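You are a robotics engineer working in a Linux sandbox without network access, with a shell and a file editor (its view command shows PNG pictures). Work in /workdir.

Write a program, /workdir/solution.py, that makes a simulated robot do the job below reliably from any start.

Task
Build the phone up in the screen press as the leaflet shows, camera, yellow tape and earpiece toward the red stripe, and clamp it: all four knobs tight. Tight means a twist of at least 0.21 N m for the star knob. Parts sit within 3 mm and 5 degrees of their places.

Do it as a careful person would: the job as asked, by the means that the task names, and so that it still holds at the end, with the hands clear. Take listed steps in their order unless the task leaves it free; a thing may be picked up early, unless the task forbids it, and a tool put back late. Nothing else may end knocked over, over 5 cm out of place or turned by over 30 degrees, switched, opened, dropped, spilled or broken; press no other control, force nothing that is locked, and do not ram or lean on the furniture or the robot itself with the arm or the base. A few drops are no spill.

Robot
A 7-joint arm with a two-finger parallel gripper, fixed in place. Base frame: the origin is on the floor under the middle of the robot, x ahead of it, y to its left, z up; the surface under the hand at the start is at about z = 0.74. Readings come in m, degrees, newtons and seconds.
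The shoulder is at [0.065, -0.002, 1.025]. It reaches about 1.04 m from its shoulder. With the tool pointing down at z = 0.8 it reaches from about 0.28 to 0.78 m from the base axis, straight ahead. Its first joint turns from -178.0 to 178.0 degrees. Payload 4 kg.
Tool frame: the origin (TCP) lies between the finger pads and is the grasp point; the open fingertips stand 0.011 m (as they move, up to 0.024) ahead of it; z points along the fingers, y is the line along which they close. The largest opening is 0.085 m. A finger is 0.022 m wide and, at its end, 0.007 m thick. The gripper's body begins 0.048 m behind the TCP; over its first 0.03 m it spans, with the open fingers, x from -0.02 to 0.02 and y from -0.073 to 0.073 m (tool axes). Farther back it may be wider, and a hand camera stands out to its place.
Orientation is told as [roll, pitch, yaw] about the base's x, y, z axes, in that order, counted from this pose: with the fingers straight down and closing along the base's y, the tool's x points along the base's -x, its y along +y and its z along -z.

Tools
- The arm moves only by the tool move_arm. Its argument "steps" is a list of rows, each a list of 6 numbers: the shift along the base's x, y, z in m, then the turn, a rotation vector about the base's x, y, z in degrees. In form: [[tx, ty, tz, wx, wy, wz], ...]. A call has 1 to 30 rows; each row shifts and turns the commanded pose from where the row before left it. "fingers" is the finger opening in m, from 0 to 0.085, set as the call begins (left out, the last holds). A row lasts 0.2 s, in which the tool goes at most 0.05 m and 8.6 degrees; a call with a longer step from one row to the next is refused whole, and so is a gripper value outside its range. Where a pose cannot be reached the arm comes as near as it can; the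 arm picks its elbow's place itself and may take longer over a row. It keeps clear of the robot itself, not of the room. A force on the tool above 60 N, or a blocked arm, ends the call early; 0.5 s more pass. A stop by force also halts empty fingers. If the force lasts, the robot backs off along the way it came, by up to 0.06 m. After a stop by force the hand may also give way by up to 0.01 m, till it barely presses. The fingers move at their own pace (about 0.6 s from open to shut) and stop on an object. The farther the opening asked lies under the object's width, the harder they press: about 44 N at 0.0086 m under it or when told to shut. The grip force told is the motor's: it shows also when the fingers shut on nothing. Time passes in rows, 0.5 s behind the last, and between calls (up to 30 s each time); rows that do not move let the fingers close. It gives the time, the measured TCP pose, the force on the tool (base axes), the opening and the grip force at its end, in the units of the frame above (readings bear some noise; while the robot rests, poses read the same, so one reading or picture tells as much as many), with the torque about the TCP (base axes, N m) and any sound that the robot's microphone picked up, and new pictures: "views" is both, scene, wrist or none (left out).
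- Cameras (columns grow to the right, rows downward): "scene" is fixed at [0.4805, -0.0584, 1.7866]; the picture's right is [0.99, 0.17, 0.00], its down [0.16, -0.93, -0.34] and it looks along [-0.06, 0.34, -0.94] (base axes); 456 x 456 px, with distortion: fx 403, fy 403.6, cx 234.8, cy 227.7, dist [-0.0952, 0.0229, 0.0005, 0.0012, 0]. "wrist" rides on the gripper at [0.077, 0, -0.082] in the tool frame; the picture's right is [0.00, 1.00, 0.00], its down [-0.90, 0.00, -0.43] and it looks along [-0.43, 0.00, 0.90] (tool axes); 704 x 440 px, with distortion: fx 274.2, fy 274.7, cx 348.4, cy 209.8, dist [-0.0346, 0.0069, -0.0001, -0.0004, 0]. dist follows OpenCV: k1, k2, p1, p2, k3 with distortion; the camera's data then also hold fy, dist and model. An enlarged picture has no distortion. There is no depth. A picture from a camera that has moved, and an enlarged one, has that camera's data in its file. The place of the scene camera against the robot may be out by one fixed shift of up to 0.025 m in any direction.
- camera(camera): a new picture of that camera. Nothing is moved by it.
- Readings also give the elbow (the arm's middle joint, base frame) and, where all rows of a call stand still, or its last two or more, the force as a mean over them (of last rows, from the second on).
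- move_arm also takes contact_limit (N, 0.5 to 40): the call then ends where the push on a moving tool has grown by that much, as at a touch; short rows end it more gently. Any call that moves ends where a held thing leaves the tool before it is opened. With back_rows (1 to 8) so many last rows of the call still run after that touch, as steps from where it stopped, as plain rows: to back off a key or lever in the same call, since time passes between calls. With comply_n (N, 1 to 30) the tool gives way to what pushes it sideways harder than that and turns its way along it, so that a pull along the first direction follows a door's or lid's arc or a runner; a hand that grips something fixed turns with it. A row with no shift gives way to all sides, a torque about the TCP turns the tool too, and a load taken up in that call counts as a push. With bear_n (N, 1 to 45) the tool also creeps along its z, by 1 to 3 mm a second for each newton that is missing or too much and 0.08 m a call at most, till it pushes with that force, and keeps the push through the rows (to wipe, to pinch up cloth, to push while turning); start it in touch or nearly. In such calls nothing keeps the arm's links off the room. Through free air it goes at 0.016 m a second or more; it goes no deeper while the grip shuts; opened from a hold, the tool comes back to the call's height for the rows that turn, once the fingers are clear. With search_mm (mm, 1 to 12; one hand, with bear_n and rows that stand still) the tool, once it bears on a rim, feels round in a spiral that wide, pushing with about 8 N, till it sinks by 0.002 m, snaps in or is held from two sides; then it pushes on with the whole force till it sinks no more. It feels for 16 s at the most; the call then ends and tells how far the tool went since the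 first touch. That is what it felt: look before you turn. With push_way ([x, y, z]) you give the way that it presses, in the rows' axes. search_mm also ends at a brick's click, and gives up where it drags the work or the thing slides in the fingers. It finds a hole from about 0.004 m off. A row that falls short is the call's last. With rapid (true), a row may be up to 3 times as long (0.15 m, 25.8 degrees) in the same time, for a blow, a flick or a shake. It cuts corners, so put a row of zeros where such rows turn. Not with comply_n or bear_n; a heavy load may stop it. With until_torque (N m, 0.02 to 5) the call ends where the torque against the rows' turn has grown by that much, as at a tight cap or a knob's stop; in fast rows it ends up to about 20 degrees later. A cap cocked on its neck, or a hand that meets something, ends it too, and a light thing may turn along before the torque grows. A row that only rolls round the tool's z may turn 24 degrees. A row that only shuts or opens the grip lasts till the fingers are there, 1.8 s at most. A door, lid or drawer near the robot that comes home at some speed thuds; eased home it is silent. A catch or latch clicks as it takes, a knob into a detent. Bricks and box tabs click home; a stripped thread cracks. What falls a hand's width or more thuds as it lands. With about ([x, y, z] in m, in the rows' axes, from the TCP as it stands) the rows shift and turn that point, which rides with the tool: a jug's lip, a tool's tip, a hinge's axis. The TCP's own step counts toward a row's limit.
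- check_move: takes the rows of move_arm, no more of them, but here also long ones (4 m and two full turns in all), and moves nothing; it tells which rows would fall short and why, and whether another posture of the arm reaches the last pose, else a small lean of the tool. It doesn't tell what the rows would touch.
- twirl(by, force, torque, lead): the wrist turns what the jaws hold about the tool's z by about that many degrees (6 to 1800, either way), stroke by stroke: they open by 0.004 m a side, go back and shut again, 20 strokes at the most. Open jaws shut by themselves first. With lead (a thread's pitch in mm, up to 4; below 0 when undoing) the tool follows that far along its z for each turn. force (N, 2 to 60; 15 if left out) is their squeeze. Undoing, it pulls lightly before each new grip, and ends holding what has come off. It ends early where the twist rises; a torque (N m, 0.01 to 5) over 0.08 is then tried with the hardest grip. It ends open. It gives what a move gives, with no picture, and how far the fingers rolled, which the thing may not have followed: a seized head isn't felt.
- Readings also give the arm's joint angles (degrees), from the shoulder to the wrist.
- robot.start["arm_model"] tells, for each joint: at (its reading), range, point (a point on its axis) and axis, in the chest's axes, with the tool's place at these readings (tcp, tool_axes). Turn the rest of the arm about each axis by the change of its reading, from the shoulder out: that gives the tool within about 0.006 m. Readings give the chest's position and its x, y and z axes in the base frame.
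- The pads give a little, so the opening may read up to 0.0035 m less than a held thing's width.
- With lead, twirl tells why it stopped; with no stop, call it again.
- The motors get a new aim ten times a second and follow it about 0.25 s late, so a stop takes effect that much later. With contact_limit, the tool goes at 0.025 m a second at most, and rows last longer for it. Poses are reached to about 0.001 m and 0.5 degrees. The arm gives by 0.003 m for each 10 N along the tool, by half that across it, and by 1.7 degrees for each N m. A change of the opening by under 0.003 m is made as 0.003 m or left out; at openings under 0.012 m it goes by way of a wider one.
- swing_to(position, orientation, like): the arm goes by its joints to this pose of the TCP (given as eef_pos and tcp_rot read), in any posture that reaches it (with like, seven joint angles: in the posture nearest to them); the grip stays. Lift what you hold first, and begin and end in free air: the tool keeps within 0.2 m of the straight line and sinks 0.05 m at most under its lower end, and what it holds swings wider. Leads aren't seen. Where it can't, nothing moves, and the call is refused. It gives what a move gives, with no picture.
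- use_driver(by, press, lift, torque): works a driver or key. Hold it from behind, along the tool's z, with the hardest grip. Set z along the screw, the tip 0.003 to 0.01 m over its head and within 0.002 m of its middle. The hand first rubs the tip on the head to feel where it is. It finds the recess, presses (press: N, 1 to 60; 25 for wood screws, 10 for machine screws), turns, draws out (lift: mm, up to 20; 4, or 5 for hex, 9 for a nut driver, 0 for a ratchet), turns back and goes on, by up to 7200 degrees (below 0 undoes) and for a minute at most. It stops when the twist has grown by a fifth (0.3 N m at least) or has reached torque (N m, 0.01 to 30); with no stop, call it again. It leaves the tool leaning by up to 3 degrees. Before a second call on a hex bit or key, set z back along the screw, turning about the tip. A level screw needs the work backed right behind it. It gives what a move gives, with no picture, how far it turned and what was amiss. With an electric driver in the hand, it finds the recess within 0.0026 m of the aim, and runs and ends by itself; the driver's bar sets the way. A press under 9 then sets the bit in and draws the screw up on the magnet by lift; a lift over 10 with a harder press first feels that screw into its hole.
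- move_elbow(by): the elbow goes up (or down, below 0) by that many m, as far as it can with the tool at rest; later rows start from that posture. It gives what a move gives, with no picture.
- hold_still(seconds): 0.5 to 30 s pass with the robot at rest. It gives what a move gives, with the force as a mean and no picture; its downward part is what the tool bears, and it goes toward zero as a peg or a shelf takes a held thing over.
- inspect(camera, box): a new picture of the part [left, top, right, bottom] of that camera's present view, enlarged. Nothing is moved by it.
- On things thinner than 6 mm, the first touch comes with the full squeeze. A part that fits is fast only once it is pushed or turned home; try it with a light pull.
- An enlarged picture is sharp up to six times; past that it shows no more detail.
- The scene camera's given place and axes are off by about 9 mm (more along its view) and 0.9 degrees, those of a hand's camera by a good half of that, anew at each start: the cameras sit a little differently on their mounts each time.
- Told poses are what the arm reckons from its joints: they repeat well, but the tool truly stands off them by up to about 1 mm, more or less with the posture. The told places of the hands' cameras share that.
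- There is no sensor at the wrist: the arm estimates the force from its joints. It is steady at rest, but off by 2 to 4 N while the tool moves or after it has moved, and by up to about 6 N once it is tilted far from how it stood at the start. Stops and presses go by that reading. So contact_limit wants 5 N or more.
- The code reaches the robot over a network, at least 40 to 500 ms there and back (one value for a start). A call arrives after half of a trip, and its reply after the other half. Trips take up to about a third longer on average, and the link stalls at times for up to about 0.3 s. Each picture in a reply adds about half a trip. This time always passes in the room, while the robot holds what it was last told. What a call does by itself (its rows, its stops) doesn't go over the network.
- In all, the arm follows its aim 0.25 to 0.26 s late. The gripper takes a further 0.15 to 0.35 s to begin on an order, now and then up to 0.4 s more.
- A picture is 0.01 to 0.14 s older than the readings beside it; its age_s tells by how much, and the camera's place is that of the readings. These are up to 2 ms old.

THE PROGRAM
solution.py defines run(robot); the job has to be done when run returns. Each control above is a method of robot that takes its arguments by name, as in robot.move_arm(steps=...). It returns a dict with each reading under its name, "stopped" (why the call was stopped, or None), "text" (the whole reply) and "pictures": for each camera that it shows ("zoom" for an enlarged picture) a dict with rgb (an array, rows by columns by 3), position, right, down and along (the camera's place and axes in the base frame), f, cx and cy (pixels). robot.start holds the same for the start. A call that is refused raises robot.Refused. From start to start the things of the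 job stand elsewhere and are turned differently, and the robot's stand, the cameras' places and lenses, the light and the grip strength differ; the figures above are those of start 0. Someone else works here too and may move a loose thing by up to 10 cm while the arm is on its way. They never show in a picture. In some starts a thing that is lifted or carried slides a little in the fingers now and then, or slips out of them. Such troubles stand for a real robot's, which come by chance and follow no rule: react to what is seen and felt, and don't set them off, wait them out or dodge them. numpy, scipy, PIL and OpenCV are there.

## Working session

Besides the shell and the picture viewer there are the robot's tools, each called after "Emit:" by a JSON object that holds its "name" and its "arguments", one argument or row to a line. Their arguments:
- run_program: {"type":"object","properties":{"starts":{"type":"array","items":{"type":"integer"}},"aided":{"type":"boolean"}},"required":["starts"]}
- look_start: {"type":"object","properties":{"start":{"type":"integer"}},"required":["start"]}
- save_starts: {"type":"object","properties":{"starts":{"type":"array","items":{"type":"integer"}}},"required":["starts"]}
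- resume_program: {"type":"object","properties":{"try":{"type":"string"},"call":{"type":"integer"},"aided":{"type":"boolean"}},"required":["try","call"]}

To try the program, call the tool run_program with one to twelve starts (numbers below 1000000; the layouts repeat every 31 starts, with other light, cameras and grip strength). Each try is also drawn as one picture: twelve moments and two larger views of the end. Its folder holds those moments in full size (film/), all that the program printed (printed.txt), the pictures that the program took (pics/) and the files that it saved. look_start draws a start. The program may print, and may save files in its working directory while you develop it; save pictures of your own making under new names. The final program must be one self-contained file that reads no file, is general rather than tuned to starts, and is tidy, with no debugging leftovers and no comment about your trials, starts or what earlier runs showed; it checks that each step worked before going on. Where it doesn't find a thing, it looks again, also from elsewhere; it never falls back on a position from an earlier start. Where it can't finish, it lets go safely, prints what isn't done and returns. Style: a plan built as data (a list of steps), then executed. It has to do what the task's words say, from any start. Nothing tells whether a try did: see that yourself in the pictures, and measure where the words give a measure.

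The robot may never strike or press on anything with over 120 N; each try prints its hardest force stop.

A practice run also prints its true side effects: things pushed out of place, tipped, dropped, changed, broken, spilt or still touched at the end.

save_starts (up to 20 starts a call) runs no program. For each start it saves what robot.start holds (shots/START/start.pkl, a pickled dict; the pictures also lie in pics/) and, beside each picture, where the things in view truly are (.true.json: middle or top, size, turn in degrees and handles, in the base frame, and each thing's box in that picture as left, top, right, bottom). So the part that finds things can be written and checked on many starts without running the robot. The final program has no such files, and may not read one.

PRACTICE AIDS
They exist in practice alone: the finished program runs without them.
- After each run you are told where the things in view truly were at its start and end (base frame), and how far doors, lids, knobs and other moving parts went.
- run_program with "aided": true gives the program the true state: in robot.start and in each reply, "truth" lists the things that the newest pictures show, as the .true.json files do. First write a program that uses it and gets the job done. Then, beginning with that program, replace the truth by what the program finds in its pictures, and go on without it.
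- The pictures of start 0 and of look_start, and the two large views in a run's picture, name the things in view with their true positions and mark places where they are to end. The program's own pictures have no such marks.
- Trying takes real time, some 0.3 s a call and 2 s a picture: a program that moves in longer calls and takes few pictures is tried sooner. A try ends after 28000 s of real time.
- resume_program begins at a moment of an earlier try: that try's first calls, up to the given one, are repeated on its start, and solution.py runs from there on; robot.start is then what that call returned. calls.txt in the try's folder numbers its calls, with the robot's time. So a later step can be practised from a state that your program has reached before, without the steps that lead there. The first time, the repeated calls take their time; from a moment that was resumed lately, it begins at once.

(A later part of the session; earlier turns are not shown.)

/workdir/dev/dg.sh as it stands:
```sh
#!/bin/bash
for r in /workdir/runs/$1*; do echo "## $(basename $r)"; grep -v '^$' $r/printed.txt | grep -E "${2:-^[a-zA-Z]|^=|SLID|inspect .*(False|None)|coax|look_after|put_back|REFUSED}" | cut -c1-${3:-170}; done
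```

Emit:
{"name": "run_program", "arguments": {
  "starts": [32,236,202,134,131,163]
}}

```text
start 32: the program ran to its end; ended at 2490 s after 1216 calls; force stops 0; side effects: none; picture: runs/051_start32/film.png
truly, at the start (base frame, m): gold phone housing middle [0.144, 0.496, 0.76], turned -41.0 degrees; blue logic board middle [0.053, 0.615, 0.758], turned -41.0 degrees; flat phone battery middle [0.125, 0.698, 0.758], turned -41.0 degrees; new phone screen middle [0.203, 0.564, 0.758], turned -41.0 degrees; orange pressure pad middle [0.262, 0.632, 0.76], turned -41.0 degrees; blue corner stop middle [0.433, 0.447, 0.751], turned 15.0 degrees; blue corner stop middle [0.475, 0.027, 0.751], turned -149.0 degrees; blue corner stop middle [0.375, 0.135, 0.746], turned -69.0 degrees; blue corner stop middle [0.628, -0.029, 0.748], turned -41.0 degrees; clamp bar middle [0.518, 0.295, 0.761], turned -45.0 degrees; clamp bar middle [0.557, 0.256, 0.761], turned -45.0 degrees; yellow spacer middle [0.528, 0.161, 0.753], turned 116.0 degrees; yellow spacer middle [0.662, 0.09, 0.753], turned 14.0 degrees; yellow spacer middle [0.668, 0.217, 0.753], turned -93.0 degrees; yellow spacer middle [0.61, 0.17, 0.753], turned 63.0 degrees; star knob middle [0.339, 0.262, 0.75], turned -76.0 degrees
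truly, at the end (base frame, m): gold phone housing middle [0.368, 0.395, 0.762], turned -45.0 degrees; new phone screen middle [0.368, 0.396, 0.767], turned -45.0 degrees; orange pressure pad middle [0.368, 0.396, 0.774], turned 135.0 degrees; blue corner stop middle [0.304, 0.419, 0.76], turned 134.0 degrees; blue corner stop middle [0.431, 0.372, 0.76], turned -43.0 degrees; blue corner stop middle [0.344, 0.459, 0.76], turned 44.0 degrees; blue corner stop middle [0.391, 0.332, 0.76], turned -135.0 degrees; clamp bar middle [0.39, 0.374, 0.783], turned -45.0 degrees; clamp bar middle [0.346, 0.419, 0.783], turned 135.0 degrees; yellow spacer middle [0.378, 0.452, 0.793], turned -158.0 degrees; yellow spacer middle [0.423, 0.407, 0.793], turned 79.0 degrees; star knob middle [0.424, 0.406, 0.808], turned -13.0 degrees; star knob middle [0.378, 0.452, 0.808], turned -39.0 degrees; star knob middle [0.312, 0.385, 0.808], turned -1.0 degrees; star knob middle [0.357, 0.34, 0.808], turned -68.0 degrees; phone parts board middle [0.156, 0.605, 0.748], turned -41.0 degrees

start 236: the program ran to its end; ended at 2597 s after 1188 calls; force stops 0; side effects: none; picture: runs/051_start236/film.png
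truly, at the start (base frame, m): gold phone housing middle [0.146, 0.558, 0.76], turned -51.0 degrees; blue logic board middle [0.076, 0.691, 0.758], turned -51.0 degrees; flat phone battery middle [0.162, 0.76, 0.758], turned -51.0 degrees; new phone screen middle [0.216, 0.615, 0.758], turned -51.0 degrees; orange pressure pad middle [0.286, 0.672, 0.76], turned -51.0 degrees; blue corner stop middle [0.632, 0.148, 0.759], turned -142.0 degrees; blue corner stop middle [0.706, 0.194, 0.759], turned -123.0 degrees; blue corner stop middle [0.64, 0.029, 0.751], turned -110.0 degrees; blue corner stop middle [0.522, 0.074, 0.746], turned -30.0 degrees; clamp bar middle [0.553, 0.331, 0.761], turned -45.0 degrees; clamp bar middle [0.593, 0.291, 0.761], turned -45.0 degrees; yellow spacer middle [0.723, 0.249, 0.753], turned -131.0 degrees; yellow spacer middle [0.651, 0.223, 0.753], turned -96.0 degrees; yellow spacer middle [0.606, 0.213, 0.753], turned 80.0 degrees; yellow spacer middle [0.734, 0.413, 0.745], turned -44.0 degrees; star knob middle [0.413, 0.275, 0.75], turned -22.0 degrees
truly, at the end (base frame, m): gold phone housing middle [0.403, 0.431, 0.762], turned -45.0 degrees; new phone screen middle [0.403, 0.431, 0.767], turned -45.0 degrees; orange pressure pad middle [0.404, 0.431, 0.774], turned -45.0 degrees; blue corner stop middle [0.466, 0.408, 0.761], turned -44.0 degrees; blue corner stop middle [0.427, 0.368, 0.76], turned -135.0 degrees; blue corner stop middle [0.38, 0.495, 0.76], turned 45.0 degrees; blue corner stop middle [0.34, 0.455, 0.76], turned 136.0 degrees; clamp bar middle [0.427, 0.409, 0.783], turned -45.0 degrees; clamp bar middle [0.38, 0.454, 0.783], turned 135.0 degrees; yellow spacer middle [0.414, 0.487, 0.793], turned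 -96.0 degrees; yellow spacer middle [0.459, 0.442, 0.793], turned 49.0 degrees; yellow spacer middle [0.392, 0.376, 0.793], turned -155.0 degrees; yellow spacer middle [0.348, 0.421, 0.793], turned 113.0 degrees; star knob middle [0.392, 0.375, 0.808], turned 176.0 degrees; star knob middle [0.414, 0.487, 0.808], turned -121.0 degrees; star knob middle [0.459, 0.442, 0.808], turned -139.0 degrees

start 202: the program ran to its end; ended at 2663 s after 1160 calls; force stops 0; side effects: none; picture: runs/051_start202/film.png
truly, at the start (base frame, m): gold phone housing middle [0.221, 0.391, 0.76], turned -39.0 degrees; blue logic board middle [0.125, 0.506, 0.758], turned -39.0 degrees; flat phone battery middle [0.194, 0.592, 0.758], turned -39.0 degrees; new phone screen middle [0.277, 0.461, 0.758], turned -39.0 degrees; orange pressure pad middle [0.334, 0.531, 0.76], turned -39.0 degrees; blue corner stop middle [0.714, -0.054, 0.751], turned 22.0 degrees; blue corner stop middle [0.616, 0.331, 0.751], turned 161.0 degrees; blue corner stop middle [0.696, 0.279, 0.746], turned -172.0 degrees; blue corner stop middle [0.497, 0.192, 0.748], turned -167.0 degrees; clamp bar middle [0.588, 0.225, 0.761], turned -45.0 degrees; clamp bar middle [0.628, 0.185, 0.761], turned -45.0 degrees; yellow spacer middle [0.773, 0.263, 0.745], turned -97.0 degrees; yellow spacer middle [0.626, 0.039, 0.753], turned -11.0 degrees; yellow spacer middle [0.445, 0.2, 0.745], turned 101.0 degrees; yellow spacer middle [0.783, 0.097, 0.753], turned 110.0 degrees; star knob middle [0.316, 0.237, 0.75], turned -82.0 degrees
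truly, at the end (base frame, m): gold phone housing middle [0.438, 0.325, 0.762], turned -45.0 degrees; new phone screen middle [0.439, 0.325, 0.767], turned -45.0 degrees; orange pressure pad middle [0.438, 0.325, 0.774], turned 135.0 degrees; blue corner stop middle [0.375, 0.348, 0.76], turned 135.0 degrees; blue corner stop middle [0.502, 0.302, 0.76], turned -45.0 degrees; blue corner stop middle [0.462, 0.262, 0.76], turned -134.0 degrees; blue corner stop middle [0.415, 0.388, 0.76], turned 45.0 degrees; clamp bar middle [0.416, 0.347, 0.783], turned -45.0 degrees; clamp bar middle [0.461, 0.303, 0.783], turned 134.0 degrees; yellow spacer middle [0.495, 0.336, 0.793], turned 108.0 degrees; yellow spacer middle [0.449, 0.381, 0.793], turned 111.0 degrees; yellow spacer middle [0.427, 0.27, 0.793], turned -90.0 degrees; star knob middle [0.449, 0.381, 0.808], turned 21.0 degrees; star knob middle [0.494, 0.336, 0.808], turned -110.0 degrees; star knob middle [0.383, 0.315, 0.808], turned 50.0 degrees; star knob middle [0.428, 0.269, 0.808], turned -125.0 degrees

start 134: the program ran to its end; ended at 2789 s after 1209 calls; force stops 0; side effects: none; picture: runs/051_start134/film.png
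truly, at the start (base frame, m): gold phone housing middle [0.156, 0.477, 0.76], turned -35.0 degrees; blue logic board middle [0.052, 0.586, 0.758], turned -35.0 degrees; flat phone battery middle [0.115, 0.676, 0.758], turned -35.0 degrees; new phone screen middle [0.207, 0.551, 0.758], turned -35.0 degrees; orange pressure pad middle [0.259, 0.624, 0.76], turned -35.0 degrees; blue corner stop middle [0.359, 0.159, 0.751], turned 128.0 degrees; blue corner stop middle [0.305, 0.231, 0.751], turned -122.0 degrees; blue corner stop middle [0.438, 0.084, 0.746], turned -101.0 degrees; blue corner stop middle [0.46, 0.192, 0.758], turned -13.0 degrees; clamp bar middle [0.553, 0.26, 0.761], turned -45.0 degrees; clamp bar middle [0.593, 0.221, 0.761], turned -45.0 degrees; yellow spacer middle [0.407, 0.139, 0.753], turned 91.0 degrees; yellow spacer middle [0.677, 0.064, 0.753], turned 57.0 degrees; yellow spacer middle [0.549, -0.001, 0.753], turned -31.0 degrees; yellow spacer middle [0.38, 0.212, 0.745], turned -160.0 degrees; star knob middle [0.695, -0.073, 0.75], turned -65.0 degrees
truly, at the end (base frame, m): gold phone housing middle [0.403, 0.36, 0.762], turned -45.0 degrees; new phone screen middle [0.403, 0.361, 0.767], turned -45.0 degrees; orange pressure pad middle [0.403, 0.36, 0.774], turned 135.0 degrees; blue corner stop middle [0.426, 0.297, 0.76], turned -135.0 degrees; blue corner stop middle [0.34, 0.384, 0.76], turned 135.0 degrees; blue corner stop middle [0.466, 0.337, 0.76], turned -44.0 degrees; blue corner stop middle [0.38, 0.424, 0.76], turned 45.0 degrees; clamp bar middle [0.426, 0.339, 0.783], turned 134.0 degrees; clamp bar middle [0.381, 0.383, 0.783], turned 135.0 degrees; yellow spacer middle [0.348, 0.351, 0.793], turned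 115.0 degrees; yellow spacer middle [0.459, 0.372, 0.793], turned -175.0 degrees; yellow spacer middle [0.414, 0.417, 0.793], turned 164.0 degrees; yellow spacer middle [0.392, 0.306, 0.793], turned -64.0 degrees; star knob middle [0.347, 0.35, 0.808], turned -108.0 degrees; star knob middle [0.414, 0.416, 0.808], turned -146.0 degrees; star knob middle [0.459, 0.371, 0.808], turned -6.0 degrees

start 131: the program ran to its end; ended at 3113 s after 1498 calls; force stops 0; side effects: none; picture: runs/051_start131/film.png
truly, at the start (base frame, m): gold phone housing middle [0.254, 0.357, 0.76], turned -46.0 degrees; blue logic board middle [0.173, 0.483, 0.758], turned -46.0 degrees; flat phone battery middle [0.252, 0.56, 0.758], turned -46.0 degrees; new phone screen middle [0.319, 0.419, 0.758], turned -46.0 degrees; orange pressure pad middle [0.383, 0.482, 0.76], turned -46.0 degrees; blue corner stop middle [0.515, -0.011, 0.751], turned -27.0 degrees; blue corner stop middle [0.405, 0.176, 0.751], turned 58.0 degrees; blue corner stop middle [0.843, 0.049, 0.759], turned 104.0 degrees; blue corner stop middle [0.489, 0.162, 0.746], turned 155.0 degrees; clamp bar middle [0.624, 0.189, 0.761], turned -45.0 degrees; clamp bar middle [0.663, 0.15, 0.761], turned -45.0 degrees; yellow spacer middle [0.467, 0.07, 0.75], turned 53.0 degrees; yellow spacer middle [0.755, 0.103, 0.753], turned -35.0 degrees; yellow spacer middle [0.753, -0.164, 0.745], turned -167.0 degrees; yellow spacer middle [0.769, -0.042, 0.749], turned -134.0 degrees; star knob middle [0.796, -0.106, 0.75], turned 129.0 degrees
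truly, at the end (base frame, m): gold phone housing middle [0.474, 0.29, 0.762], turned -45.0 degrees; new phone screen middle [0.474, 0.29, 0.767], turned -45.0 degrees; orange pressure pad middle [0.475, 0.29, 0.774], turned -45.0 degrees; blue corner stop middle [0.411, 0.313, 0.76], turned 135.0 degrees; blue corner stop middle [0.497, 0.227, 0.76], turned -135.0 degrees; blue corner stop middle [0.537, 0.267, 0.76], turned -45.0 degrees; blue corner stop middle [0.451, 0.353, 0.761], turned 48.0 degrees; clamp bar middle [0.452, 0.313, 0.783], turned -45.0 degrees; clamp bar middle [0.497, 0.267, 0.783], turned 134.0 degrees; yellow spacer middle [0.464, 0.234, 0.793], turned 171.0 degrees; yellow spacer middle [0.484, 0.345, 0.793], turned 10.0 degrees; yellow spacer middle [0.531, 0.3, 0.793], turned -139.0 degrees; star knob middle [0.463, 0.234, 0.808], turned 164.0 degrees; star knob middle [0.53, 0.3, 0.808], turned 16.0 degrees; star knob middle [0.484, 0.346, 0.808], turned 14.0 degrees; star knob middle [0.418, 0.279, 0.808], turned 58.0 degrees

start 163: the program ran to its end; ended at 2732 s after 1100 calls; force stops 0; side effects: none; picture: runs/051_start163/film.png
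truly, at the start (base frame, m): gold phone housing middle [0.196, 0.454, 0.76], turned -39.0 degrees; blue logic board middle [0.102, 0.571, 0.758], turned -39.0 degrees; flat phone battery middle [0.171, 0.656, 0.758], turned -39.0 degrees; new phone screen middle [0.253, 0.524, 0.758], turned -39.0 degrees; orange pressure pad middle [0.31, 0.593, 0.76], turned -39.0 degrees; blue corner stop middle [0.668, 0.178, 0.759], turned -59.0 degrees; blue corner stop middle [0.576, -0.054, 0.751], turned 135.0 degrees; blue corner stop middle [0.77, 0.091, 0.751], turned 113.0 degrees; blue corner stop middle [0.628, -0.03, 0.751], turned -156.0 degrees; clamp bar middle [0.553, 0.26, 0.761], turned -45.0 degrees; clamp bar middle [0.593, 0.22, 0.761], turned -45.0 degrees; yellow spacer middle [0.436, 0.535, 0.745], turned 69.0 degrees; yellow spacer middle [0.358, 0.221, 0.745], turned 67.0 degrees; yellow spacer middle [0.583, 0.383, 0.745], turned 99.0 degrees; yellow spacer middle [0.419, 0.132, 0.753], turned 115.0 degrees; star knob middle [0.456, 0.459, 0.75], turned -68.0 degrees
truly, at the end (base frame, m): gold phone housing middle [0.403, 0.361, 0.762], turned -45.0 degrees; new phone screen middle [0.406, 0.361, 0.767], turned -45.0 degrees; orange pressure pad middle [0.405, 0.361, 0.774], turned 134.0 degrees; blue corner stop middle [0.381, 0.424, 0.765], turned 45.0 degrees; blue corner stop middle [0.468, 0.338, 0.764], turned -46.0 degrees; blue corner stop middle [0.34, 0.384, 0.76], turned 134.0 degrees; blue corner stop middle [0.427, 0.297, 0.761], turned -139.0 degrees; clamp bar middle [0.425, 0.338, 0.783], turned -45.0 degrees; clamp bar middle [0.381, 0.383, 0.784], turned -46.0 degrees; yellow spacer middle [0.459, 0.37, 0.793], turned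 -100.0 degrees; yellow spacer middle [0.413, 0.416, 0.796], turned 103.0 degrees; yellow spacer middle [0.392, 0.304, 0.793], turned -119.0 degrees; star knob middle [0.459, 0.371, 0.808], turned -101.0 degrees; star knob middle [0.347, 0.35, 0.807], turned 107.0 degrees; star knob middle [0.414, 0.416, 0.811], turned -73.0 degrees; star knob middle [0.393, 0.305, 0.808], turned -28.0 degrees
```

```bash
cd /workdir; python3 -c "print([(n,n%31) for n in (32,236,235,223,202,134,218,131,155,163)])"; cat src/25_chart.py src/30_models.py src/40_hand.py
```

```text
[(32, 1), (236, 19), (235, 18), (223, 6), (202, 16), (134, 10), (218, 1), (131, 7), (155, 0), (163, 8)]
PAINTS = ('table', 'wood', 'blue', 'yellow', 'red', 'plain', 'white', 'black', 'dim')


def disc(size):
    return cv2.getStructuringElement(cv2.MORPH_ELLIPSE, (int(size) | 1,) * 2)


def blown_out(view, blur):
    """Hues, each with the mask of the pixels that are too bright for the camera to show it."""
    raw = cv2.GaussianBlur(np.float32(view.rgb), (0, 0), blur)
    r, g, b = cv2.split(raw * view.gains / view.gains[1])
    return [(TABLE_HUE, (g > 245) & (np.maximum(r, raw[..., 0]) < np.minimum(b, g - 15))),
            (WOOD_HUE, (raw[..., 0] > 250) & (g > 215) & (b > 0.58 * g) & (b < 0.86 * g)),
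            (PAD_HUE, (raw[..., 0] > 250) & (r > 1.5 * g) & (b > 0.45 * g))]


@lru_cache(maxsize=4)
def paints(view, blur=0.7):
    """For each pixel, how well it fits each of the PAINTS, from 0 to 1. Dim is darker than all around it."""
    r, g, b = cv2.split(view.smooth(blur) + 6)
    red, blue, light = np.log(r / g), np.log(b / g), np.log(r + g + b)
    for hue, mask in blown_out(view, blur):
        red[mask], blue[mask] = hue

    def above(value, low, high):
        return np.clip((value - low) / (high - low), 0, 1)

    shares = {'blue': above(blue, 0.1, 0.22) * above(-red, 0.0, 0.15),
              'yellow': above(-blue - 2 * red, 0.2, 0.4) * above(red, -0.15, -0.05) * above(-blue, 0.25, 0.4),
              'red': above(red + 0.5 * blue, 0.25, 0.4)}
    rest = 1 - np.maximum.reduce(list(shares.values()))
    shares['table'] = rest * above(-red, 0.08, 0.18)
    shares['wood'] = rest * above(red - blue, 0.28, 0.42) * above(red, 0.0, 0.1)
    ground = light[np.maximum(shares['table'], shares['wood']) > 0.9]
    light = light - min(np.median(ground if len(ground) > 100 else light), np.log(580))
    shares['black'] = above(-light, 0.55, 0.9) * rest
    shares['plain'] = np.maximum(rest - shares['table'] - shares['wood'], shares['black'])
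    shares['white'] = shares['plain'] * above(light, -0.1, 0.2)
    cell = 2 * MM * view.scale(view.on_level([view.size / 2], TABLE_LEVEL)[0])
    coarse = cv2.resize(light, None, fx=1 / cell, fy=1 / cell, interpolation=cv2.INTER_AREA)
    around = cv2.morphologyEx(coarse, cv2.MORPH_CLOSE, disc(25))
    shares['dim'] = shares['plain'] * above(cv2.resize(around, light.shape[::-1]) - light, 0.1, 0.3)
    return np.dstack([shares[name] for name in PAINTS])


class Chart:
    """The paints in some views, laid out as seen from above on the level of `middle`, but for the `screens`."""

    def __init__(self, views, middle, half, cell=2 * MM, screens=()):
        ticks = np.arange(-half, half, cell)
        self.cell, self.points = cell, middle + np.stack(np.meshgrid(ticks, ticks, [0.0]), -1)[:, :, 0]
        total = np.zeros(self.points.shape[:2] + (len(PAINTS),), np.float32)
        weight = np.zeros(self.points.shape[:2], np.float32)
        for view in views:
            hidden, shares = np.float32(view.cover(view.hand, 5)), paints(view)
            for band in (slice(first, first + 150) for first in range(0, len(ticks), 150)):
                points = self.points[band]
                pixels, rays = view.project(points), unit(points - view.eye)
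                seen = view.shows(pixels, 2) & (view.sample(hidden, pixels) == 0) & (rays @ view.T[:3, 2] > 0.4)
                beyond = points + rays * (TABLE_LEVEL - middle[2]) / rays[..., 2:]
                for solid, T in screens:
                    seen[seen] = ~solid.hides(apply(inv(T), view.eye), apply(inv(T), beyond[seen]), 4 * MM)
                w = np.float32(seen * rays[..., 2] ** 20)
                total[band] += np.dstack([view.sample(shares[..., k:k + 4], pixels) for k in (0, 4, 8)]) * w[..., None]
                weight[band] += w
        total /= np.maximum(weight, 1e-9)[..., None]
        self.seen, self.shares = weight > 1e-9, dict(zip(PAINTS, np.moveaxis(total, 2, 0)))
        self.shares['ground'] = np.minimum(self.shares['table'] + self.shares['wood'], 1)

    def inside(self, T, half_x, half_y):
        """Which cells lie in a rectangle (mm) about a pose."""
        return (np.abs(apply(inv(T), self.points)[..., :2]) < np.array([half_x, half_y]) * MM).all(-1)

    def find(self, pattern, allowed, step=4):
        """The pose that best fits a pattern of (paint, x0, x1, y0, y1) patches, and its score."""
        rows, columns = np.nonzero(allowed & (self.shares[pattern[0][0]] > 0.3))
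        if not len(rows):
            return np.eye(4), 0.0
        pad = int(max(np.abs(patch[1:]).max() for patch in pattern) * 1.5 * MM / self.cell) + 2
        width = allowed.shape[1] + 2 * pad
        cells = (rows + pad) * width + columns + pad
        maps = {patch[0]: np.pad(cv2.GaussianBlur(self.shares[patch[0]], (0, 0), 1), pad).ravel()
                for patch in pattern}
        spots = [np.stack(np.meshgrid(np.linspace(x0, x1, int(np.clip((x1 - x0) / 6, 1, 5)) + 1),
                                      np.linspace(y0, y1, int(np.clip((y1 - y0) / 6, 1, 5)) + 1)), -1).reshape(-1, 2)
                 for _, x0, x1, y0, y1 in pattern]
        first = spots[0].mean(0)

        def search(cells, yaws):
            best = 0.0, cells[0], 0.0
            for yaw in yaws:
                R, score = turn(Z, yaw)[:2, :2], 1.0
                for patch, points in zip(pattern, spots):
                    offsets = np.int64(np.round((points - first) @ R.T * MM / self.cell)) @ [1, width]
                    score = score * (0.1 + 0.9 * maps[patch[0]].take(cells[:, None] + offsets, mode='clip').mean(1))
                best = max(best, (score.max(), cells[score.argmax()], yaw))
            return best

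        _, cell, yaw = search(cells[::1 + len(cells) // 3000], np.arange(-180, 180, step))
        near = np.hypot(cells // width - cell // width, cells % width - cell % width) < 10
        score, cell, yaw = search(cells[near], yaw + np.arange(-2 * step, 2 * step, 0.5))
        T = flat(*self.points[cell // width - pad, cell % width - pad], yaw) @ flat(*-first * MM)
        return T, score ** (1 / len(pattern))


# ---------------------------------------------------------------- the things, in mm

CORNERS = ((-1, -1), (1, -1), (1, 1), (-1, 1))
HOLES = [(65.5 * a, 32.5 * b) for a, b in CORNERS]
STUDS = [(32.0 * a, 47.0 * b) for a, b in CORNERS]
STUD_TOP, PRESS_HEIGHT, WOOD_HEIGHT, REST_HEIGHT = 47.5, 18.0, 8.0, 16.0

# The press has its origin in the middle of its top, and x toward the red stripe.
PRESS = Shape(
    [block(-95, 95, -66, 66, -PRESS_HEIGHT, 0)]
    + [block(x - 10, x + 10, -12, 12, -PRESS_HEIGHT, -9) for x in (-105, 105)]
    + [cylinder(x, y, 4, 0, STUD_TOP - 1, n=12) for x, y in STUDS],
    [Mark(rect(x - 3.2, x + 3.2, y - 3.2, y + 3.2, 0), 'dark') for x, y in HOLES]
    + [Mark(rect(79, 91, -62, 62, 0.1), 'red'), Mark(rect(-95, 95, -66, 66, 0), 'any')]
    + [Mark(circle(x, y, 3.1, STUD_TOP, 16), 'any') for x, y in STUDS],
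    pitch=2 * MM,
    pattern=[('red', 82, 88, -56, 56), ('plain', -88, 72, -58, 58), ('plain', 99, 110, -6, 6),
             ('ground', -88, 88, 74, 80), ('ground', -88, 88, -80, -74), ('ground', 101, 106, 20, 60)])

# The tray, the rack and the leaflet have their origin on the table.
_RIM = [('table', -130, 130, 144, 148), ('table', -130, 130, -148, -144), ('table', 144, 148, -130, 130),
        ('table', -148, -144, -130, 130), ('wood', -130, 130, 134, 136), ('wood', -130, 130, -136, -134),
        ('wood', 134, 136, -130, 130), ('wood', -136, -134, -130, 130)]
TRAY = Shape([block(-140, 140, -140, 140, 0, WOOD_HEIGHT, 'red')]
             + [block(x - 5, x + 5, y - 23, y + 23, 0, REST_HEIGHT) for x in (18, 106) for y in (-89, 2, 93)]
             + [block(-96, -72, y - 4, y + 4, 0, REST_HEIGHT) for y in (-70, -46, 40, 64)], pitch=5 * MM,
             pattern=[('wood', -30, -20, -5, 5), ('red', 10, 114, 72, 112), ('black', 25, 99, -16, 20)] + _RIM)
RACK = Shape([block(-140, 140, -140, 140, 0, WOOD_HEIGHT, 'red'), block(-126.5, 126.5, -128, -89.5, 0, 20.5)]
             + [block(-125, -39, y - 7, y + 7, 0, REST_HEIGHT) for y in (20, 80)], pitch=5 * MM,
             pattern=[('wood', -5, 5, -5, 5), ('plain', -114, -106, 10, 90), ('plain', -58, -50, 10, 90)] + _RIM)
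LEAFLET_LEAN = pose(turn(X, 50))
LEAFLET = Shape([Solid(apply(LEAFLET_LEAN, rect(-212, 212, 0, 340, 1)), rect(-212, 212, 0, 220, 0))],
                [Mark(apply(LEAFLET_LEAN, rect(-210, 210, 0, 335, 1.5)), 'grey', (0, 1, 3))], pitch=6 * MM,
                pattern=[('white', -10, 10, 5, 10), ('white', -200, -100, 5, 10), ('white', 100, 200, 5, 10),
                         ('ground', -200, -100, -12, -6), ('ground', 100, 200, -12, -6),
                         ('ground', -226, -218, 0, 8), ('ground', 218, 226, 0, 8)])


def _stop_arm(x0, x1, y0, y1):
    return Solid(rect(x0, x1, y0, y1, 0), rect(x0, x1, y0, y1, 12),
                 rect(x0 + 1.5, x1 - 1.5, y0 + 1.5, y1 - 1.5, 13.5), tint='blue')


# A corner stop has its origin at the root of its peg, and its arms along x and y.
STOP = Shape(
    [_stop_arm(-6, 15, -6, 3), _stop_arm(-6, 3, 1.5, 15),
     Solid(rect(-3, 3, -3, 3, 0), rect(-3, 3, -3, 3, -8.3), rect(-1.8, 1.8, -1.8, 1.8, -9.5), tint='blue')],
    pitch=0.8 * MM)

# The other parts have their origin in the middle of their underside.
HOUSING = Shape(
    [block(-60, 60, -27, 27, 0, 2), block(-59, 59, 25.8, 29, 0, 8), block(-59, 59, -29, -25.8, 0, 8),
     block(58.8, 62, -26, 26, 0, 8), block(-62, -58.8, -26, 26, 0, 8),
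     block(16.2, 20.4, -26, 26, 0, 6.5), block(-59, -42, -26, 26, 0, 6.9)],
    [Mark(rounded(62, 29, 4, 8), 'any'), Mark(rect(-58.8, 58.8, -25.8, 25.8, 8), 'any'),
     Mark(rect(-30.05, -21.85, -20, 20, 2.2), 'light'), Mark(rect(-4.05, 4.15, -20, 20, 2.2), 'light'),
     Mark(rect(-57.8, -43.7, -23.1, 23.1, 7.1), 'blue')], pitch=2 * MM,
    pattern=[('blue', -55, -47, -19, 19), ('plain', -38, 55, -20, 20), ('white', -27, -25, -15, 15),
             ('white', -1, 1, -15, 15)])

BOARD = Shape(
    [block(-18.5, 18.5, -25.1, 25.1, 0.2, 1.3, 'blue'), block(-16.5, 6.6, -22.1, 22.1, 1.3, 4.1),
     block(8, 16.8, 11.5, 20.3, 1.3, 4.4), block(9.3, 15.7, -20.2, -3.9, 1.3, 2.6)],
    [Mark(rect(-16.5, 6.6, -22.1, 22.1, 4.1), '-blue'), Mark(rect(8, 16.8, 11.5, 20.3, 4.4), 'any'),
     Mark(rect(9.3, 15.7, -20.2, -3.9, 2.6), 'warm')], pitch=1.2 * MM,
    pattern=[('plain', -13, 3, -18, 18), ('blue', 10, 16, 0, 8), ('ground', 23, 26, -22, 22),
             ('ground', -26, -23, -22, 22), ('ground', -15, 15, 30, 33), ('ground', -15, 15, -33, -30)])

BATTERY = Shape(
    [Solid(rect(-28.2, 28.2, -25, 25, 0.2), rect(-28.2, 28.2, -25, 25, 4.2),
           rect(-27.8, 27.8, -24.6, 24.6, 4.55), tint='any')],
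    [Mark(rect(-26.3, 19.1, -23.1, 23.1, 4.6), 'any', (0, 2, 3)),
     Mark(rect(19.1, 27.9, -24.5, 24.5, 4.6), 'yellow')],
    pattern=[('yellow', 22, 25, -20, 20), ('white', -23, 15, -20, 20), ('plain', -23, -20, -20, 20)])

SCREEN = Shape(
    [Solid(rounded(62, 29, 4, 0), rounded(62, 29, 4, 3.2), tint='any')],
    [Mark(rect(-44.3, 44.1, -24.1, 24.1, 3.3), 'dark'), Mark(rect(50.9, 53.1, -7.4, 7.4, 3.3), 'dark'),
     Mark(rect(-55.3, -49.9, -7.6, 7.6, 3.3), 'dark'), Mark(circle(52.4, 14.4, 1.7, 3.3, 16), 'dark')],
    pitch=2 * MM,
    pattern=[('black', -40, 40, -20, 20), ('white', 48, 59, -25, -12), ('white', 48, 59, 18, 25),
             ('white', -59, -48, -25, -12), ('white', -59, -48, 12, 25)])

PAD = Shape([block(-62, 62, -29, 29, 0, 8.8, 'red')], pitch=2 * MM,
            pattern=[('red', -40, 40, -24, 24), ('red', 50, 58, -25, 25), ('red', -58, -50, -25, 25)])
SQUASHED_PAD = Shape([block(-62, 62, -27.5, 27.5, 0, 8.8, 'red')], pitch=2 * MM)

BAR = Shape(
    [block(-10, 10, -60, 60, 0, 10, 'any')],
    [Mark(rect(-10, 10, -60, 60, 10), 'any')] + [Mark(circle(0, y, 4.8, 10), 'any') for y in (-47, 47)],
    pattern=[('plain', -6, 6, -38, 38), ('plain', -6, 6, 54, 56), ('plain', -6, 6, -56, -54),
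             ('ground', 16, 19, -50, 50), ('ground', -19, -16, -50, 50),
             ('ground', -6, 6, 67, 70), ('ground', -6, 6, -70, -67)])

SPACER = Shape(
    [cylinder(0, 0, 9.5, 0, 10, 'yellow')],
    [Mark(circle(0, 0, 4.6, 10), 'any'), Mark(circle(0, 0, 4.6, 0)[::-1], 'any')], pitch=0.8 * MM)


def _star(degrees, z, inset=0.0):
    a = np.radians(degrees)
    radius = 13.2 + 1.47 * np.cos(6 * a) - inset
    return np.c_[radius * np.cos(a), radius * np.sin(a), np.full(len(a), z)] * MM


def _star_piece(degrees):
    return Solid(_star(degrees, 8.5, 0.5), _star(degrees, 9), _star(degrees, 19.5), _star(degrees, 20, 0.5),
                 tint='dark')


_LOBE = np.array([-25, -12, -6, 0, 6, 12, 25])
KNOB = Shape(
    [_star_piece(np.r_[_LOBE, _LOBE + 180] + k) for k in (0, 60, 120)]
    + [_star_piece(np.r_[25:360:60, 35:360:60]), cylinder(0, 0, 7.4, 0, 8.5, 'yellow', 24)],
    [Mark(circle(0, 0, 7.4, 0)[::-1], 'any'), Mark(_star(np.arange(0, 360, 4), 20, 0.3), 'any')], pitch=0.9 * MM)


# ---------------------------------------------------------------- the hand, and what is in its way

DOWN = np.diag([-1.0, 1.0, -1.0])


def fingertip(opening):
    """How far the fingertips stand ahead of the TCP; they move on an arc as they shut."""
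    return np.sqrt(0.0575 ** 2 - (opening / 2 - 0.0057) ** 2) - 0.033


@lru_cache(maxsize=None)
def _hand_solids(opening):
    face, tip = opening / 2, fingertip(opening * MM) / MM
    solids = []
    for side in (-1, 1):
        pad = [(face, tip), (face + 7.5, tip), (face + 7.5, tip - 38), (face, tip - 38)]
        links = [(face, tip - 36), (face + 12, tip - 36), (face + 33, tip - 43), (face + 35, tip - 51),
                 (72, -68), (72, -92), (min(face, 20), -92)]
        for outline, half in ((pad, 11), (links, 19)):
            solids.append(Solid(np.array([(x, side * y, z) for y, z in outline for x in (-half, half)]) * MM))
    return solids + [block(-20, 20, -40, 40, -92, -48)]


def hand_solids(opening):
    """Finger, links, finger, links and palm, in the tool's frame."""
    return _hand_solids(round(opening / MM * 2) / 2)


WRIST = [Solid(circle(0, 0, 30, -62, 12), circle(0, 0, 44, -80, 12), circle(0, 0, 46, -320, 12)),
         block(40, 104, -26, 26, -118, -68), block(-72, -30, -24, 24, -125, -72),
         block(30, 90, -50, 50, -175, -135)]


def skin(solid, pitch):
    """Points all over a solid's surface."""
    points = []
    for corners in solid.points[ConvexHull(solid.points).simplices]:
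        n = int(np.ceil(np.linalg.norm(corners - np.roll(corners, 1, 0), axis=1).max() / pitch))
        shares = np.array([(i, j, n - i - j) for i in range(n + 1) for j in range(n + 1 - i)]) / n
        points.append(shares @ corners)
    points = np.vstack([solid.points] + points)
    keep = np.unique(np.round(points / pitch), axis=0, return_index=True)[1]
    return np.vstack([solid.points, points[keep]])


@lru_cache(maxsize=None)
def _hand_skin(opening):
    pitches = [3 * MM, 7 * MM, 3 * MM, 7 * MM, 9 * MM]
    return np.vstack([skin(s, p) for s, p in zip(_hand_solids(opening), pitches)]
                     + [skin(s, 14 * MM) for s in WRIST])


def hand_skin(opening):
    return _hand_skin(round(opening / MM))


@lru_cache(maxsize=None)
def part_skin(shape):
    return np.vstack([skin(solid, 3 * MM) for solid in shape.solids])


@dataclass
class Box:
    """An obstacle: a box about a pose, its upright edges rounded by `radius`."""
    T: np.ndarray
    half: np.ndarray
    radius: float = 0.0

    def distance(self, points):
        over = np.abs((points - self.T[:3, 3]) @ self.T[:3, :3]) - self.half
        a, b = over[:, 0] + self.radius, over[:, 1] + self.radius
        side = np.hypot(np.maximum(a, 0), np.maximum(b, 0)) + np.minimum(np.maximum(a, b), 0) - self.radius
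        up = over[:, 2]
        return np.hypot(np.maximum(side, 0), np.maximum(up, 0)) + np.minimum(np.maximum(side, up), 0)


def boxes(solids, T):
    """Obstacles for solids at a pose."""
    result = []
    for solid in solids:
        low, high = solid.points.min(0), solid.points.max(0)
        half = (high - low) / 2
        widest = np.linalg.norm(solid.points[:, :2] - (low + high)[:2] / 2, axis=1).max()
        radius = half[:2].min() if widest < 1.05 * half[:2].max() and half[:2].min() > 0.8 * widest else 0.0
        result.append(Box(T @ pose(p=(low + high) / 2), half, radius))
    return result


def clearance(points, obstacles, enough=0.02):
    """The least distance from the points to the obstacles, up to `enough`."""
    low, high, least = points.min(0), points.max(0), enough
    for box in obstacles:
        span = np.abs(box.T[:3, :3]) @ box.half + max(least, 0)
        a, b = box.T[:3, 3] - span, box.T[:3, 3] + span
        if (a < high).all() and (b > low).all():
            near = points[points[:, 2] < b[2]]
            least = min(least, box.distance(near).min())
    return least
```

```bash
cd /workdir; dev/dg.sh 051 '^[a-zA-Z]{2}[^n]|^t |^done: clamp$|not done|inspect .*(False|None)|coax|dislodge|put_back|left the tool|Error' 200 | cut -c1-220 | head -120
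```

```text
## 051_start131
corner stops: the part is not where it was; trying again
corner stops: the fingers met something on their way to the part; trying again
corner stops: the part does not sit in the fingers as it should; trying again
 put_back #336 p84 
done: clamp
t 3113.2 real 1561.7058148384094 cpu 124.378888622
## 051_start134
corner stops: the fingers met something on their way to the part; trying again
done: clamp
t 2789.2 real 1237.8938341140747 cpu 125.721739043
## 051_start163
 inspect #1099 p309 False
stopped: a knob is tight, but not seen to bear on its spacer
not done: clamp
t 2731.3 real 1322.9013235569 cpu 104.620108093
## 051_start202
done: clamp
t 2662.4 real 1161.102237701416 cpu 95.396504878
## 051_start236
done: clamp
t 2596.8 real 1186.8592290878296 cpu 104.794672583
## 051_start32
done: clamp
t 2490.0 real 1137.4978756904602 cpu 127.140589522
```

```bash
cd /workdir; cat src/80_work.py
```

```text
# ---------------------------------------------------------------- picking up and setting in

SQUEEZE, YIELD, FREE_TWIST = 9 * MM, 0.3 * MM, 0.08


@dataclass
class Held:
    """A part in the fingers: its pose in the tool's frame, and the tool's pose where it was picked up."""
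    thing: Thing
    T: np.ndarray
    width: float
    source: np.ndarray

    @property
    def shape(self):
        return self.thing.shape


class Handler(Finder):
    """Picks parts up and puts them down."""

    def pick(self, thing, move):
        """Grip a measured part and lift it."""
        arm, bench, shape = self.arm, self.bench, thing.shape
        arm.fingers(move.width + move.play)
        self.travel(thing.T @ move.grip @ pose(p=-APPROACH * Z))
        prior = belief(thing.T, (2, 2, 0.03), (0.03, 0.03, 0.03 if shape is SPACER else 2))
        result = locate(shape, thing.T, [self.close_up(thing)], 4, prior, bench.bodies(thing))
        if result.score < 0.4 or apart(result.T, thing.T)[0] > 3 * MM:
            thing.measured = False
            raise Trouble('the part is not where it was')
        thing.T = result.T
        T = thing.T @ move.grip
        arm.line(T @ pose(p=-10 * MM * Z), 0.01, contact_limit=10)
        arm.line(T, 2 * MM, contact_limit=8)
        if apart(arm.T, T)[0] > 2 * MM:
            arm.line(T @ pose(p=-APPROACH * Z))
            raise Trouble('the fingers met something on their way to the part')
        if shallow(shape, move.grip, move.width):
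            arm.shift(-3.5 * MM * Z, 0.5 * MM, contact_limit=5)
        arm.fingers(move.width - SQUEEZE)
        off = difference(inv(arm.T) @ thing.T, inv(move.grip)) * [1, 0, 1, 0, 1, 0]
        self.held = Held(thing, nudged(inv(move.grip), off), move.width, arm.T)
        bench.loose.remove(thing)
        self.regard(True)
        if not arm.shift(0.012 * Z, 0.004, contact_limit=20):
            raise Trouble('the part is stuck')
        arm.shift(0.018 * Z, 0.01)
        thing.tries = 0

    def regard(self, fresh=False):
        """Measure how the part sits in the fingers.

        One picture shows well where a part is across the line of sight, but poorly how far off
        it is. So its height is taken as it was, unless it has slid, and then it has slid downward.
        """
        arm, held = self.arm, self.held
        if abs(arm.opening - held.width + 1.5 * MM) > 3.5 * MM:
            raise Slip('the part is not in the fingers')
        arm.rest()
        shape, large = SQUASHED_PAD if held.shape is PAD else held.shape, held.shape in FLAT_PARTS
        views, others = [arm.zoom(apply(arm.T @ held.T, shape.points), 0.012)], self.bench.bodies()
        T, across = arm.T @ held.T, arm.T[:3, 1]
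        ahead = unit(np.cross(across, Z))
        axes = np.column_stack([ahead, across, np.cross(ahead, across)])

        def near(start, spread, prior):
            prior, yaws = (spinning(prior), SPINS[KNOB] - 30) if shape is KNOB else (prior, (0,))
            return locate(shape, start, views, spread, prior, others, yaws, axes.T[:2])

        result = near(T, 4, belief(T, (3, 1, 0.03), (0.15, 0.1, 1) if large else (0.3, 0.7, 0.7), axes))
        moved = not fresh and abs((result.T - T)[:3, 3] @ ahead) > 1 * MM
        if moved or result.score < 0.6:
            prior = belief(T, (2 if large else 0.3, 1, 5), (1, 15, 2), axes)
            starts = [nudged(T, np.r_[axes[:, 2] * sunk * MM, across * np.radians(tip)])
                      for sunk, tip in list(product((0, -4, -8, 4), (0, -7, 7))) + [(0, 22), (0, -22), (0, 40), (0, -40)]]
            slid = best_of(near(start, 6, prior) for start in starts)
            if slid.score > result.score + (-0.1 if moved else 0.15):
                result = slid
        if result.score > 0.42:
            held.T = inv(arm.T) @ result.T
        if result.score <= 0.42 or angle(held.T[:3, 2], (inv(held.source) @ held.thing.T)[:3, 2]) > 25:
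            raise Trouble('the part does not sit in the fingers as it should')
        return result

    def let_go(self, way=None):
        arm, held = self.arm, self.held
        held.thing.T, self.held = arm.T @ held.T, None
        arm.fingers(max(held.width + NARROW_PLAY, arm.opening))
        arm.shift(-APPROACH * arm.T[:3, 2] if way is None else way, 0.008)

    def lay_down(self, T):
        """Lower the hand to a pose, or till the part touches, and leave the part there to be measured anew."""
        arm, thing = self.arm, self.held.thing
        arm.line(shifted(T, 9 * MM * Z), 0.005, contact_limit=10)
        arm.line(T, 1 * MM, contact_limit=5)
        self.let_go()
        if thing.shape in SMALL_PARTS:
            thing.T, thing.measured, thing.doubt = pose(p=thing.middle), False, -1.0
        self.bench.loose.append(thing)

    def set_down(self, goal):
        """Put the held part on a bare spot."""
        self.travel(shifted(goal @ inv(self.held.T), 0.02 * Z))
        self.regard()
        self.lay_down(goal @ inv(self.held.T))

    def put_back(self):
        """Return the held part to where it was picked up."""
        arm, source = self.arm, self.held.source
        arm.shift(Z * max(self.bench.level + 0.115 - arm.T[2, 3], 0), 0.01)
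        self.travel(shifted(source, 0.03 * Z))
        self.lay_down(source)

    def drag(self, thing, way, spin=0.0):
        """Press on a part with the shut fingers and draw it along."""
        arm, obstacles = self.arm, self.bench.firm(thing)
        top = np.r_[thing.middle[:2], apply(thing.T, thing.shape.points)[:, 2].max()]
        if thing.shape in FLAT_PARTS:
            top = apply(thing.T, thing.shape.middle * [1, 1, 2])
        out, options = self.outward(top), []
        for lean, yaw, ahead in product((0, 15, -15, 30), range(0, 360, 30), (0, 6 * MM)):
            R = turn(np.cross(out, Z), lean) @ turn(Z, yaw + heading(self.bench.press[:3, 0])) @ DOWN
            T = pose(R, top + ahead * unit(way) - R[:, 2] * fingertip(0) + Z * 8 * MM * abs(np.sin(np.radians(lean))))
            stops = [shifted(T, by) for by in (0.05 * Z, 0 * Z, way / 2, way)]
            postures = [arm.chain.posture(stop, 1) for stop in stops]
            if all(joints is not None for joints in postures):
                room = clearance(np.vstack([apply(stop, hand_skin(0)) for stop in stops]), obstacles, 4 * MM)
                cost = (ahead / 6 - room) / MM + abs(lean) / 15 + np.abs(postures[0] - arm.joints).max() / 200
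                options += [(cost, len(options), T)] * bool(room > 0)
        if not options:
            raise Trouble('the hand has no room at the part')
        T = min(options)[2]
        arm.fingers(0)
        self.travel(shifted(T, 0.05 * Z))
        arm.line(shifted(T, 4 * MM * Z), 0.01, contact_limit=8)
        arm.line(shifted(T, -6 * MM * Z), 1 * MM, contact_limit=5)
        end = nudged(arm.aim, np.r_[way, 0, 0, np.radians(spin)])
        arm.rows(rows_between(arm.aim, end, np.linalg.norm(way) / 14, 1) + [REST] * 2, bear_n=6)
        arm.shift(0.05 * Z, 0.008)

    def dislodge(self, thing):
        """Draw a part that cannot be gripped to a better place."""
        way = self.bench.way_out(thing)
        self.drag(thing, way)
        self.bench.loose.remove(thing)
        thing.T = shifted(thing.T, way)
        self.look_after(thing)

    def look_after(self, thing):
        """Look where a part has got to that has left the fingers."""
        bench, place = self.bench, apply(thing.T, thing.shape.middle)
        if thing.shape in FLAT_PARTS:
            thing.T, thing.measured, thing.doubt = flat(*place[:2], bench.ground(place), heading(thing.T[:3, 0])), False, -1.0
            bench.loose.append(thing)
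        else:
            self.look_at(np.r_[place[:2], bench.level], (0.28, 0.24))
            views = [self.arm.picture()]
            bench.refresh(views, place, 0.22)
            bench.find_strays(thing.shape, views)


# ---------------------------------------------------------------- setting parts in

class Worker(Handler):
    """Does the steps of the plan."""

    def sight(self, guide):
        """The pose of the press or of a part built in, as the camera sees it from here."""
        view = self.arm.zoom(apply(guide.T, guide.shape.points))
        others = [(solid, thing.T) for thing in self.bench.built if thing is not guide for solid in thing.solids]
        others += placed(self.held.shape, self.arm.T @ self.held.T) if self.held else []
        result = fit(guide.shape, guide.T, [view], (2.5, 1.5, 0.8, 0.5),
                     belief(guide.T, (1, 1, 0.2), (0.05, 0.05, 0.3)), others)
        return result.T if result.score > 0.5 else guide.T

    def bring(self, move):
        """Carry the held part over its seat."""
        self.travel(move.gate @ inv(self.held.T))
        if self.held.shape in PHONE_PARTS:
            self.regard()
            self.arm.line(shifted(move.goal, Z * (move.gate - move.goal)[2, 3]) @ inv(self.held.T), 0.015)

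    def line_up(self, step, goal):
        """Hold the part right over its seat; tells the tool's pose at the seat and how high it must stay over that."""
        arm, bench, held, guide = self.arm, self.bench, self.held, self.bench.guide(step)
        for count in range(6):
            self.regard()
            goal = step.nearest(goal, arm.T @ held.T)
            T = self.sight(guide) @ inv(guide.T) @ goal @ inv(held.T)
            drop = step.thread * MM
            if held.shape in FLAT_PARTS:
                drop = headroom(T, (arm.opening, held.width + NARROW_PLAY), bench.firm())
            if drop == np.inf:
                raise Trouble('the hand has no room at the seat')
            over = shifted(T, max((step.entry + 3.5) * MM, drop) * Z)
            if count and arm.misses(over) < (0.4 + 0.1 * count) * step.margin * MM and abs((over - arm.T)[2, 3]) < 1.5 * MM:
                break
            arm.settle(over, 0.35 * step.margin * MM)
        return T, drop

    def lower(self, level, push):
        """Sink to a level in short steps, giving way to a sloping rim; tells how far over it the hand was held up."""
        arm, give = self.arm, push * YIELD
        while True:
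            lag = arm.T[:3, 3] - arm.aim[:3, 3]
            left = arm.aim[2, 3] - level + give
            if lag[2] > max(give, 2 * MM):
                arm.rest()
                lag = arm.T[:3, 3] - arm.aim[:3, 3]
            if lag[2] > max(give, 2 * MM) or left < 1 * MM:
                return arm.T[2, 3] - level
            aside = lag * [1, 1, 0] * (lag[2] > 1.2 * MM)
            if not arm.shift(aside - min(left, 2.5 * MM) * Z, 1.3 * MM):
                return arm.T[2, 3] - level

    def set_in(self, step, goal):
        """Lower the held part into its seat and let it go."""
        arm, held = self.arm, self.held
        for _ in range(4):
            T, drop = self.line_up(step, goal)
            level, allowed = T[2, 3] + drop, max(0.4 * (step.entry * MM - drop), 2.5 * MM)
            push = step.push if drop <= step.thread * MM else 0
            if self.lower(level, push) > allowed and held.shape not in PHONE_PARTS:
                arm.rows([REST] * 3, bear_n=10, search_mm=3)
                self.lower(level, push)
            self.regard()
            if (arm.T @ held.T - goal)[2, 3] - drop < allowed:
                break
            arm.shift(Z * (T[2, 3] + (step.entry + 8) * MM - arm.aim[2, 3]), 0.004)
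        else:
            raise Trouble('the part does not go into its seat')
        if step.thread:
            self.twirl(step.thread / 2 / LEAD * 360, FREE_TWIST)
        self.let_go(0.04 * Z)

    def twirl(self, degrees, torque):
        """Screw a knob down; tells whether the twist rose to the torque, and how far the fingers rolled."""
        arm, rolled = self.arm, 0.0
        for _ in range(4):
            reading = arm.note(arm.robot.twirl(by=float(min(degrees - rolled, 1800)), force=15, torque=torque, lead=LEAD))
            arm.aim = arm.T
            rolled += abs(reading.get('fingers rolled', degrees))
            if reading['stopped'] or rolled > degrees - 100:
                break
        return 'twist' in str(reading['stopped']), rolled

    def measure(self, thing, step, goal, views):
        """The fit of a part that was let go over its seat. A flat part may ride on a rim."""
        shape = thing.shape
        starts = [goal] if shape is not KNOB else [shifted(goal, lift * MM * Z) for lift in (1, 4, 7)]
        for way in np.r_[goal[:3, :2].T, -goal[:3, :2].T] if shape in PHONE_PARTS else ():
            slope = step.entry * MM / np.ptp(apply(goal, shape.points) @ way)
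            starts.append(nudged(goal, np.r_[way * 2 * MM + Z * step.entry * MM / 2, np.cross(way, Z) * slope]))
        prior = belief(goal, (3, 3, 3), (5, 5, 60 if shape is KNOB else 3))
        others, yaws = self.bench.bodies(thing), SPINS[KNOB] if shape is KNOB else (0,)
        return max((locate(shape, T, views, 2.5, prior, others, yaws) for T in starts), key=lambda result: result.trust)

    def inspect(self, thing, step, goal):
        """Look at a part from a few sides; tells whether it sits in its seat, or None if it is not seen there."""
        bench, shape, views = self.bench, thing.shape, []
        for count in range(1, 5):
            if count > 1:
                self.look_at(apply(goal, shape.middle), (0.19, 0.23), views)
            press = self.sight(Thing(PRESS, bench.press))
            views.append(self.arm.zoom(apply(goal, shape.points), 0.012))
            views[-1].T = bench.press @ inv(press) @ views[-1].T
            if count > 1:
                result = self.measure(thing, step, goal, views)
                if result.trust > 0.5 and step.holds(goal, result.T):
                    thing.T = shifted(step.nearest(goal, result.T), (result.T - goal)[:3, 3] * [1, 1, shape is KNOB])
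                    return True
                if result.trust > 0.5 and count > 2:
                    thing.T = result.T
                    return False

    def check(self, thing, step, goal):
        """See to it that a part sits in its seat, and list it as built in."""
        bench, thing.T = self.bench, goal
        bench.built.append(thing)
        seated = self.inspect(thing, step, goal)
        for _ in range(4):
            if seated is False and step.thread and gap(thing.T[:3, 3], goal[:3, 3]) < 3 * MM:
                self.turn_knob(thing, 720, FREE_TWIST)
                seated = self.inspect(thing, step, goal)
        if seated:
            return bench.set_downs.clear()
        bench.built.remove(thing)
        if seated is None:
            self.look_after(thing)
        else:
            bench.loose.append(thing)
        raise Trouble('the part does not sit in its seat')

    def coax(self, thing, step, goal):
        """Draw a flat part that rides on a rim into its seat."""
        if not step.holds(goal, thing.T):
            d = difference(goal, thing.T)
            self.drag(thing, (d[:3] + unit(d[:3] * [1, 1, 0]) * 1.5 * MM) * [1, 1, 0], np.degrees(d[5]))
        self.bench.loose.remove(thing)
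        self.check(thing, step, goal)

    def carry(self, thing, step, move):
        """Make a move, and see where the part ends."""
        self.bench.failed_grips.append(thing.T @ move.grip)
        try:
            self.pick(thing, move)
            if move.final:
                self.bring(move)
                self.set_in(step, move.goal)
            else:
                self.bench.set_downs.append((move.grip[:3, 1], move.goal[2, :3]))
                self.set_down(step.nearest(move.goal, move.goal @ move.grip @ self.held.T))
        except Slip:
            if self.held:
                self.let_go(0.05 * Z)
            if not move.final or gap(thing.T[:3, 3], move.goal[:3, 3]) > 0.015:
                self.look_after(thing)
                raise
        self.bench.failed_grips.pop()
        if move.final:
            self.check(thing, step, move.goal)

    def advance(self, step):
        """Take one part of a step to its seat, or to where it can be gripped better."""
        thing = self.find(step.shape)
        thing.tries += 1
        if thing.tries > 12:
            raise Hopeless('the part cannot be got hold of')
        goal = step.nearest(self.bench.vacant(step)[0], thing.T)
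        slides = thing.shape is not PAD and thing.tries < 6 and np.less(apart(thing.T, goal), (0.045, 20)).all()
        if thing.shape in PHONE_PARTS and (slides or step.holds(goal, thing.T)):
            return self.coax(thing, step, goal)
        move = Chooser(self.arm.chain, self.bench, thing, step).choose()
        return self.carry(thing, step, move) if move else self.dislodge(thing)

    def free_hand(self):
        if self.held:
            thing = self.held.thing
            try:
                self.put_back()
            except Slip:
                self.let_go(0.05 * Z)
                self.look_after(thing)

    def fit_parts(self, step):
        for _ in range(8 + 8 * len(step.seats)):
            try:
                self.free_hand()
                self.advance(step)
            except Hopeless:
                raise
            except Trouble as trouble:
                print(f'{step.name}: {trouble}; trying again')
            if not self.bench.vacant(step):
                return
        raise Trouble('too many tries')

    def turn_knob(self, knob, degrees, torque):
        """Turn a knob that sits on its stud; tells whether it held against the torque."""
        arm = self.arm
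        T = pose(turn(Z, heading(self.outward(knob.middle)) - 90) @ DOWN, apply(knob.T, [0, 0, 5 * MM + fingertip(0.0285)]))
        arm.fingers(0.042)
        self.travel(shifted(T, 0.03 * Z))
        arm.line(T, 0.005, contact_limit=10)
        if apart(arm.T, T)[0] > 3 * MM:
            arm.shift(0.03 * Z)
            raise Trouble('the fingers met something on their way to the knob')
        held, rolled = self.twirl(degrees, torque)
        left = knob.T[2, 3] - (self.bench.press @ KNOBS.seats[0])[2, 3]
        knob.T = shifted(knob.T, -Z * min(rolled / 360 * LEAD * MM, left))
        arm.shift(0.03 * Z, 0.01)
        return held and rolled < 35

    def clamp(self, step):
        bench = self.bench
        seats = [bench.press @ step.knobs.seats[k] for k in (0, 2, 1, 3)]
        knobs = [min(bench.built, key=lambda thing: (thing.shape is not KNOB, apart(thing.T, T)[0])) for T in seats]
        for torque in step.torques:
            turns = [step.turn + max((knob.T - T)[2, 3] / MM - 0.8, 0) / LEAD * 360 for knob, T in zip(knobs, seats)]
            try:
                if all([self.turn_knob(knob, degrees, torque) for knob, degrees in zip(knobs, turns)]):
                    break
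            except Trouble as trouble:
                print(f'{step.name}: {trouble}; trying again')
        else:
            raise Trouble('the knobs do not get tight')
        if not all(self.inspect(knob, replace(step.knobs, thread=0), T) for knob, T in zip(knobs, seats)):
            raise Trouble('a knob is tight, but not seen to bear on its spacer')

    def do(self, step):
        {Surveying: self.take_stock, Fitting: self.fit_parts, Clamping: self.clamp}[type(step)](step)

    def take_stock(self, step):
        for left in range(step.tries - 1, -1, -1):
            try:
                return self.survey()
            except Trouble as trouble:
                if not left:
                    raise
                print(f'{step.name}: {trouble}; trying again')

    def retire(self):
        """Put down what is held and take the hand clear."""
        try:
            self.free_hand()
            self.travel(self.aloft(heading(self.outward(self.arm.T[:3, 3])), 0.45))
        except Trouble as trouble:
            print(f'going clear: {trouble}')
            if self.held:
                self.lay_down(shifted(self.arm.T, Z * (self.bench.level + 0.03 - self.arm.T[2, 3])))
            self.arm.shift(0.08 * Z, 0.01, contact_limit=10)
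```

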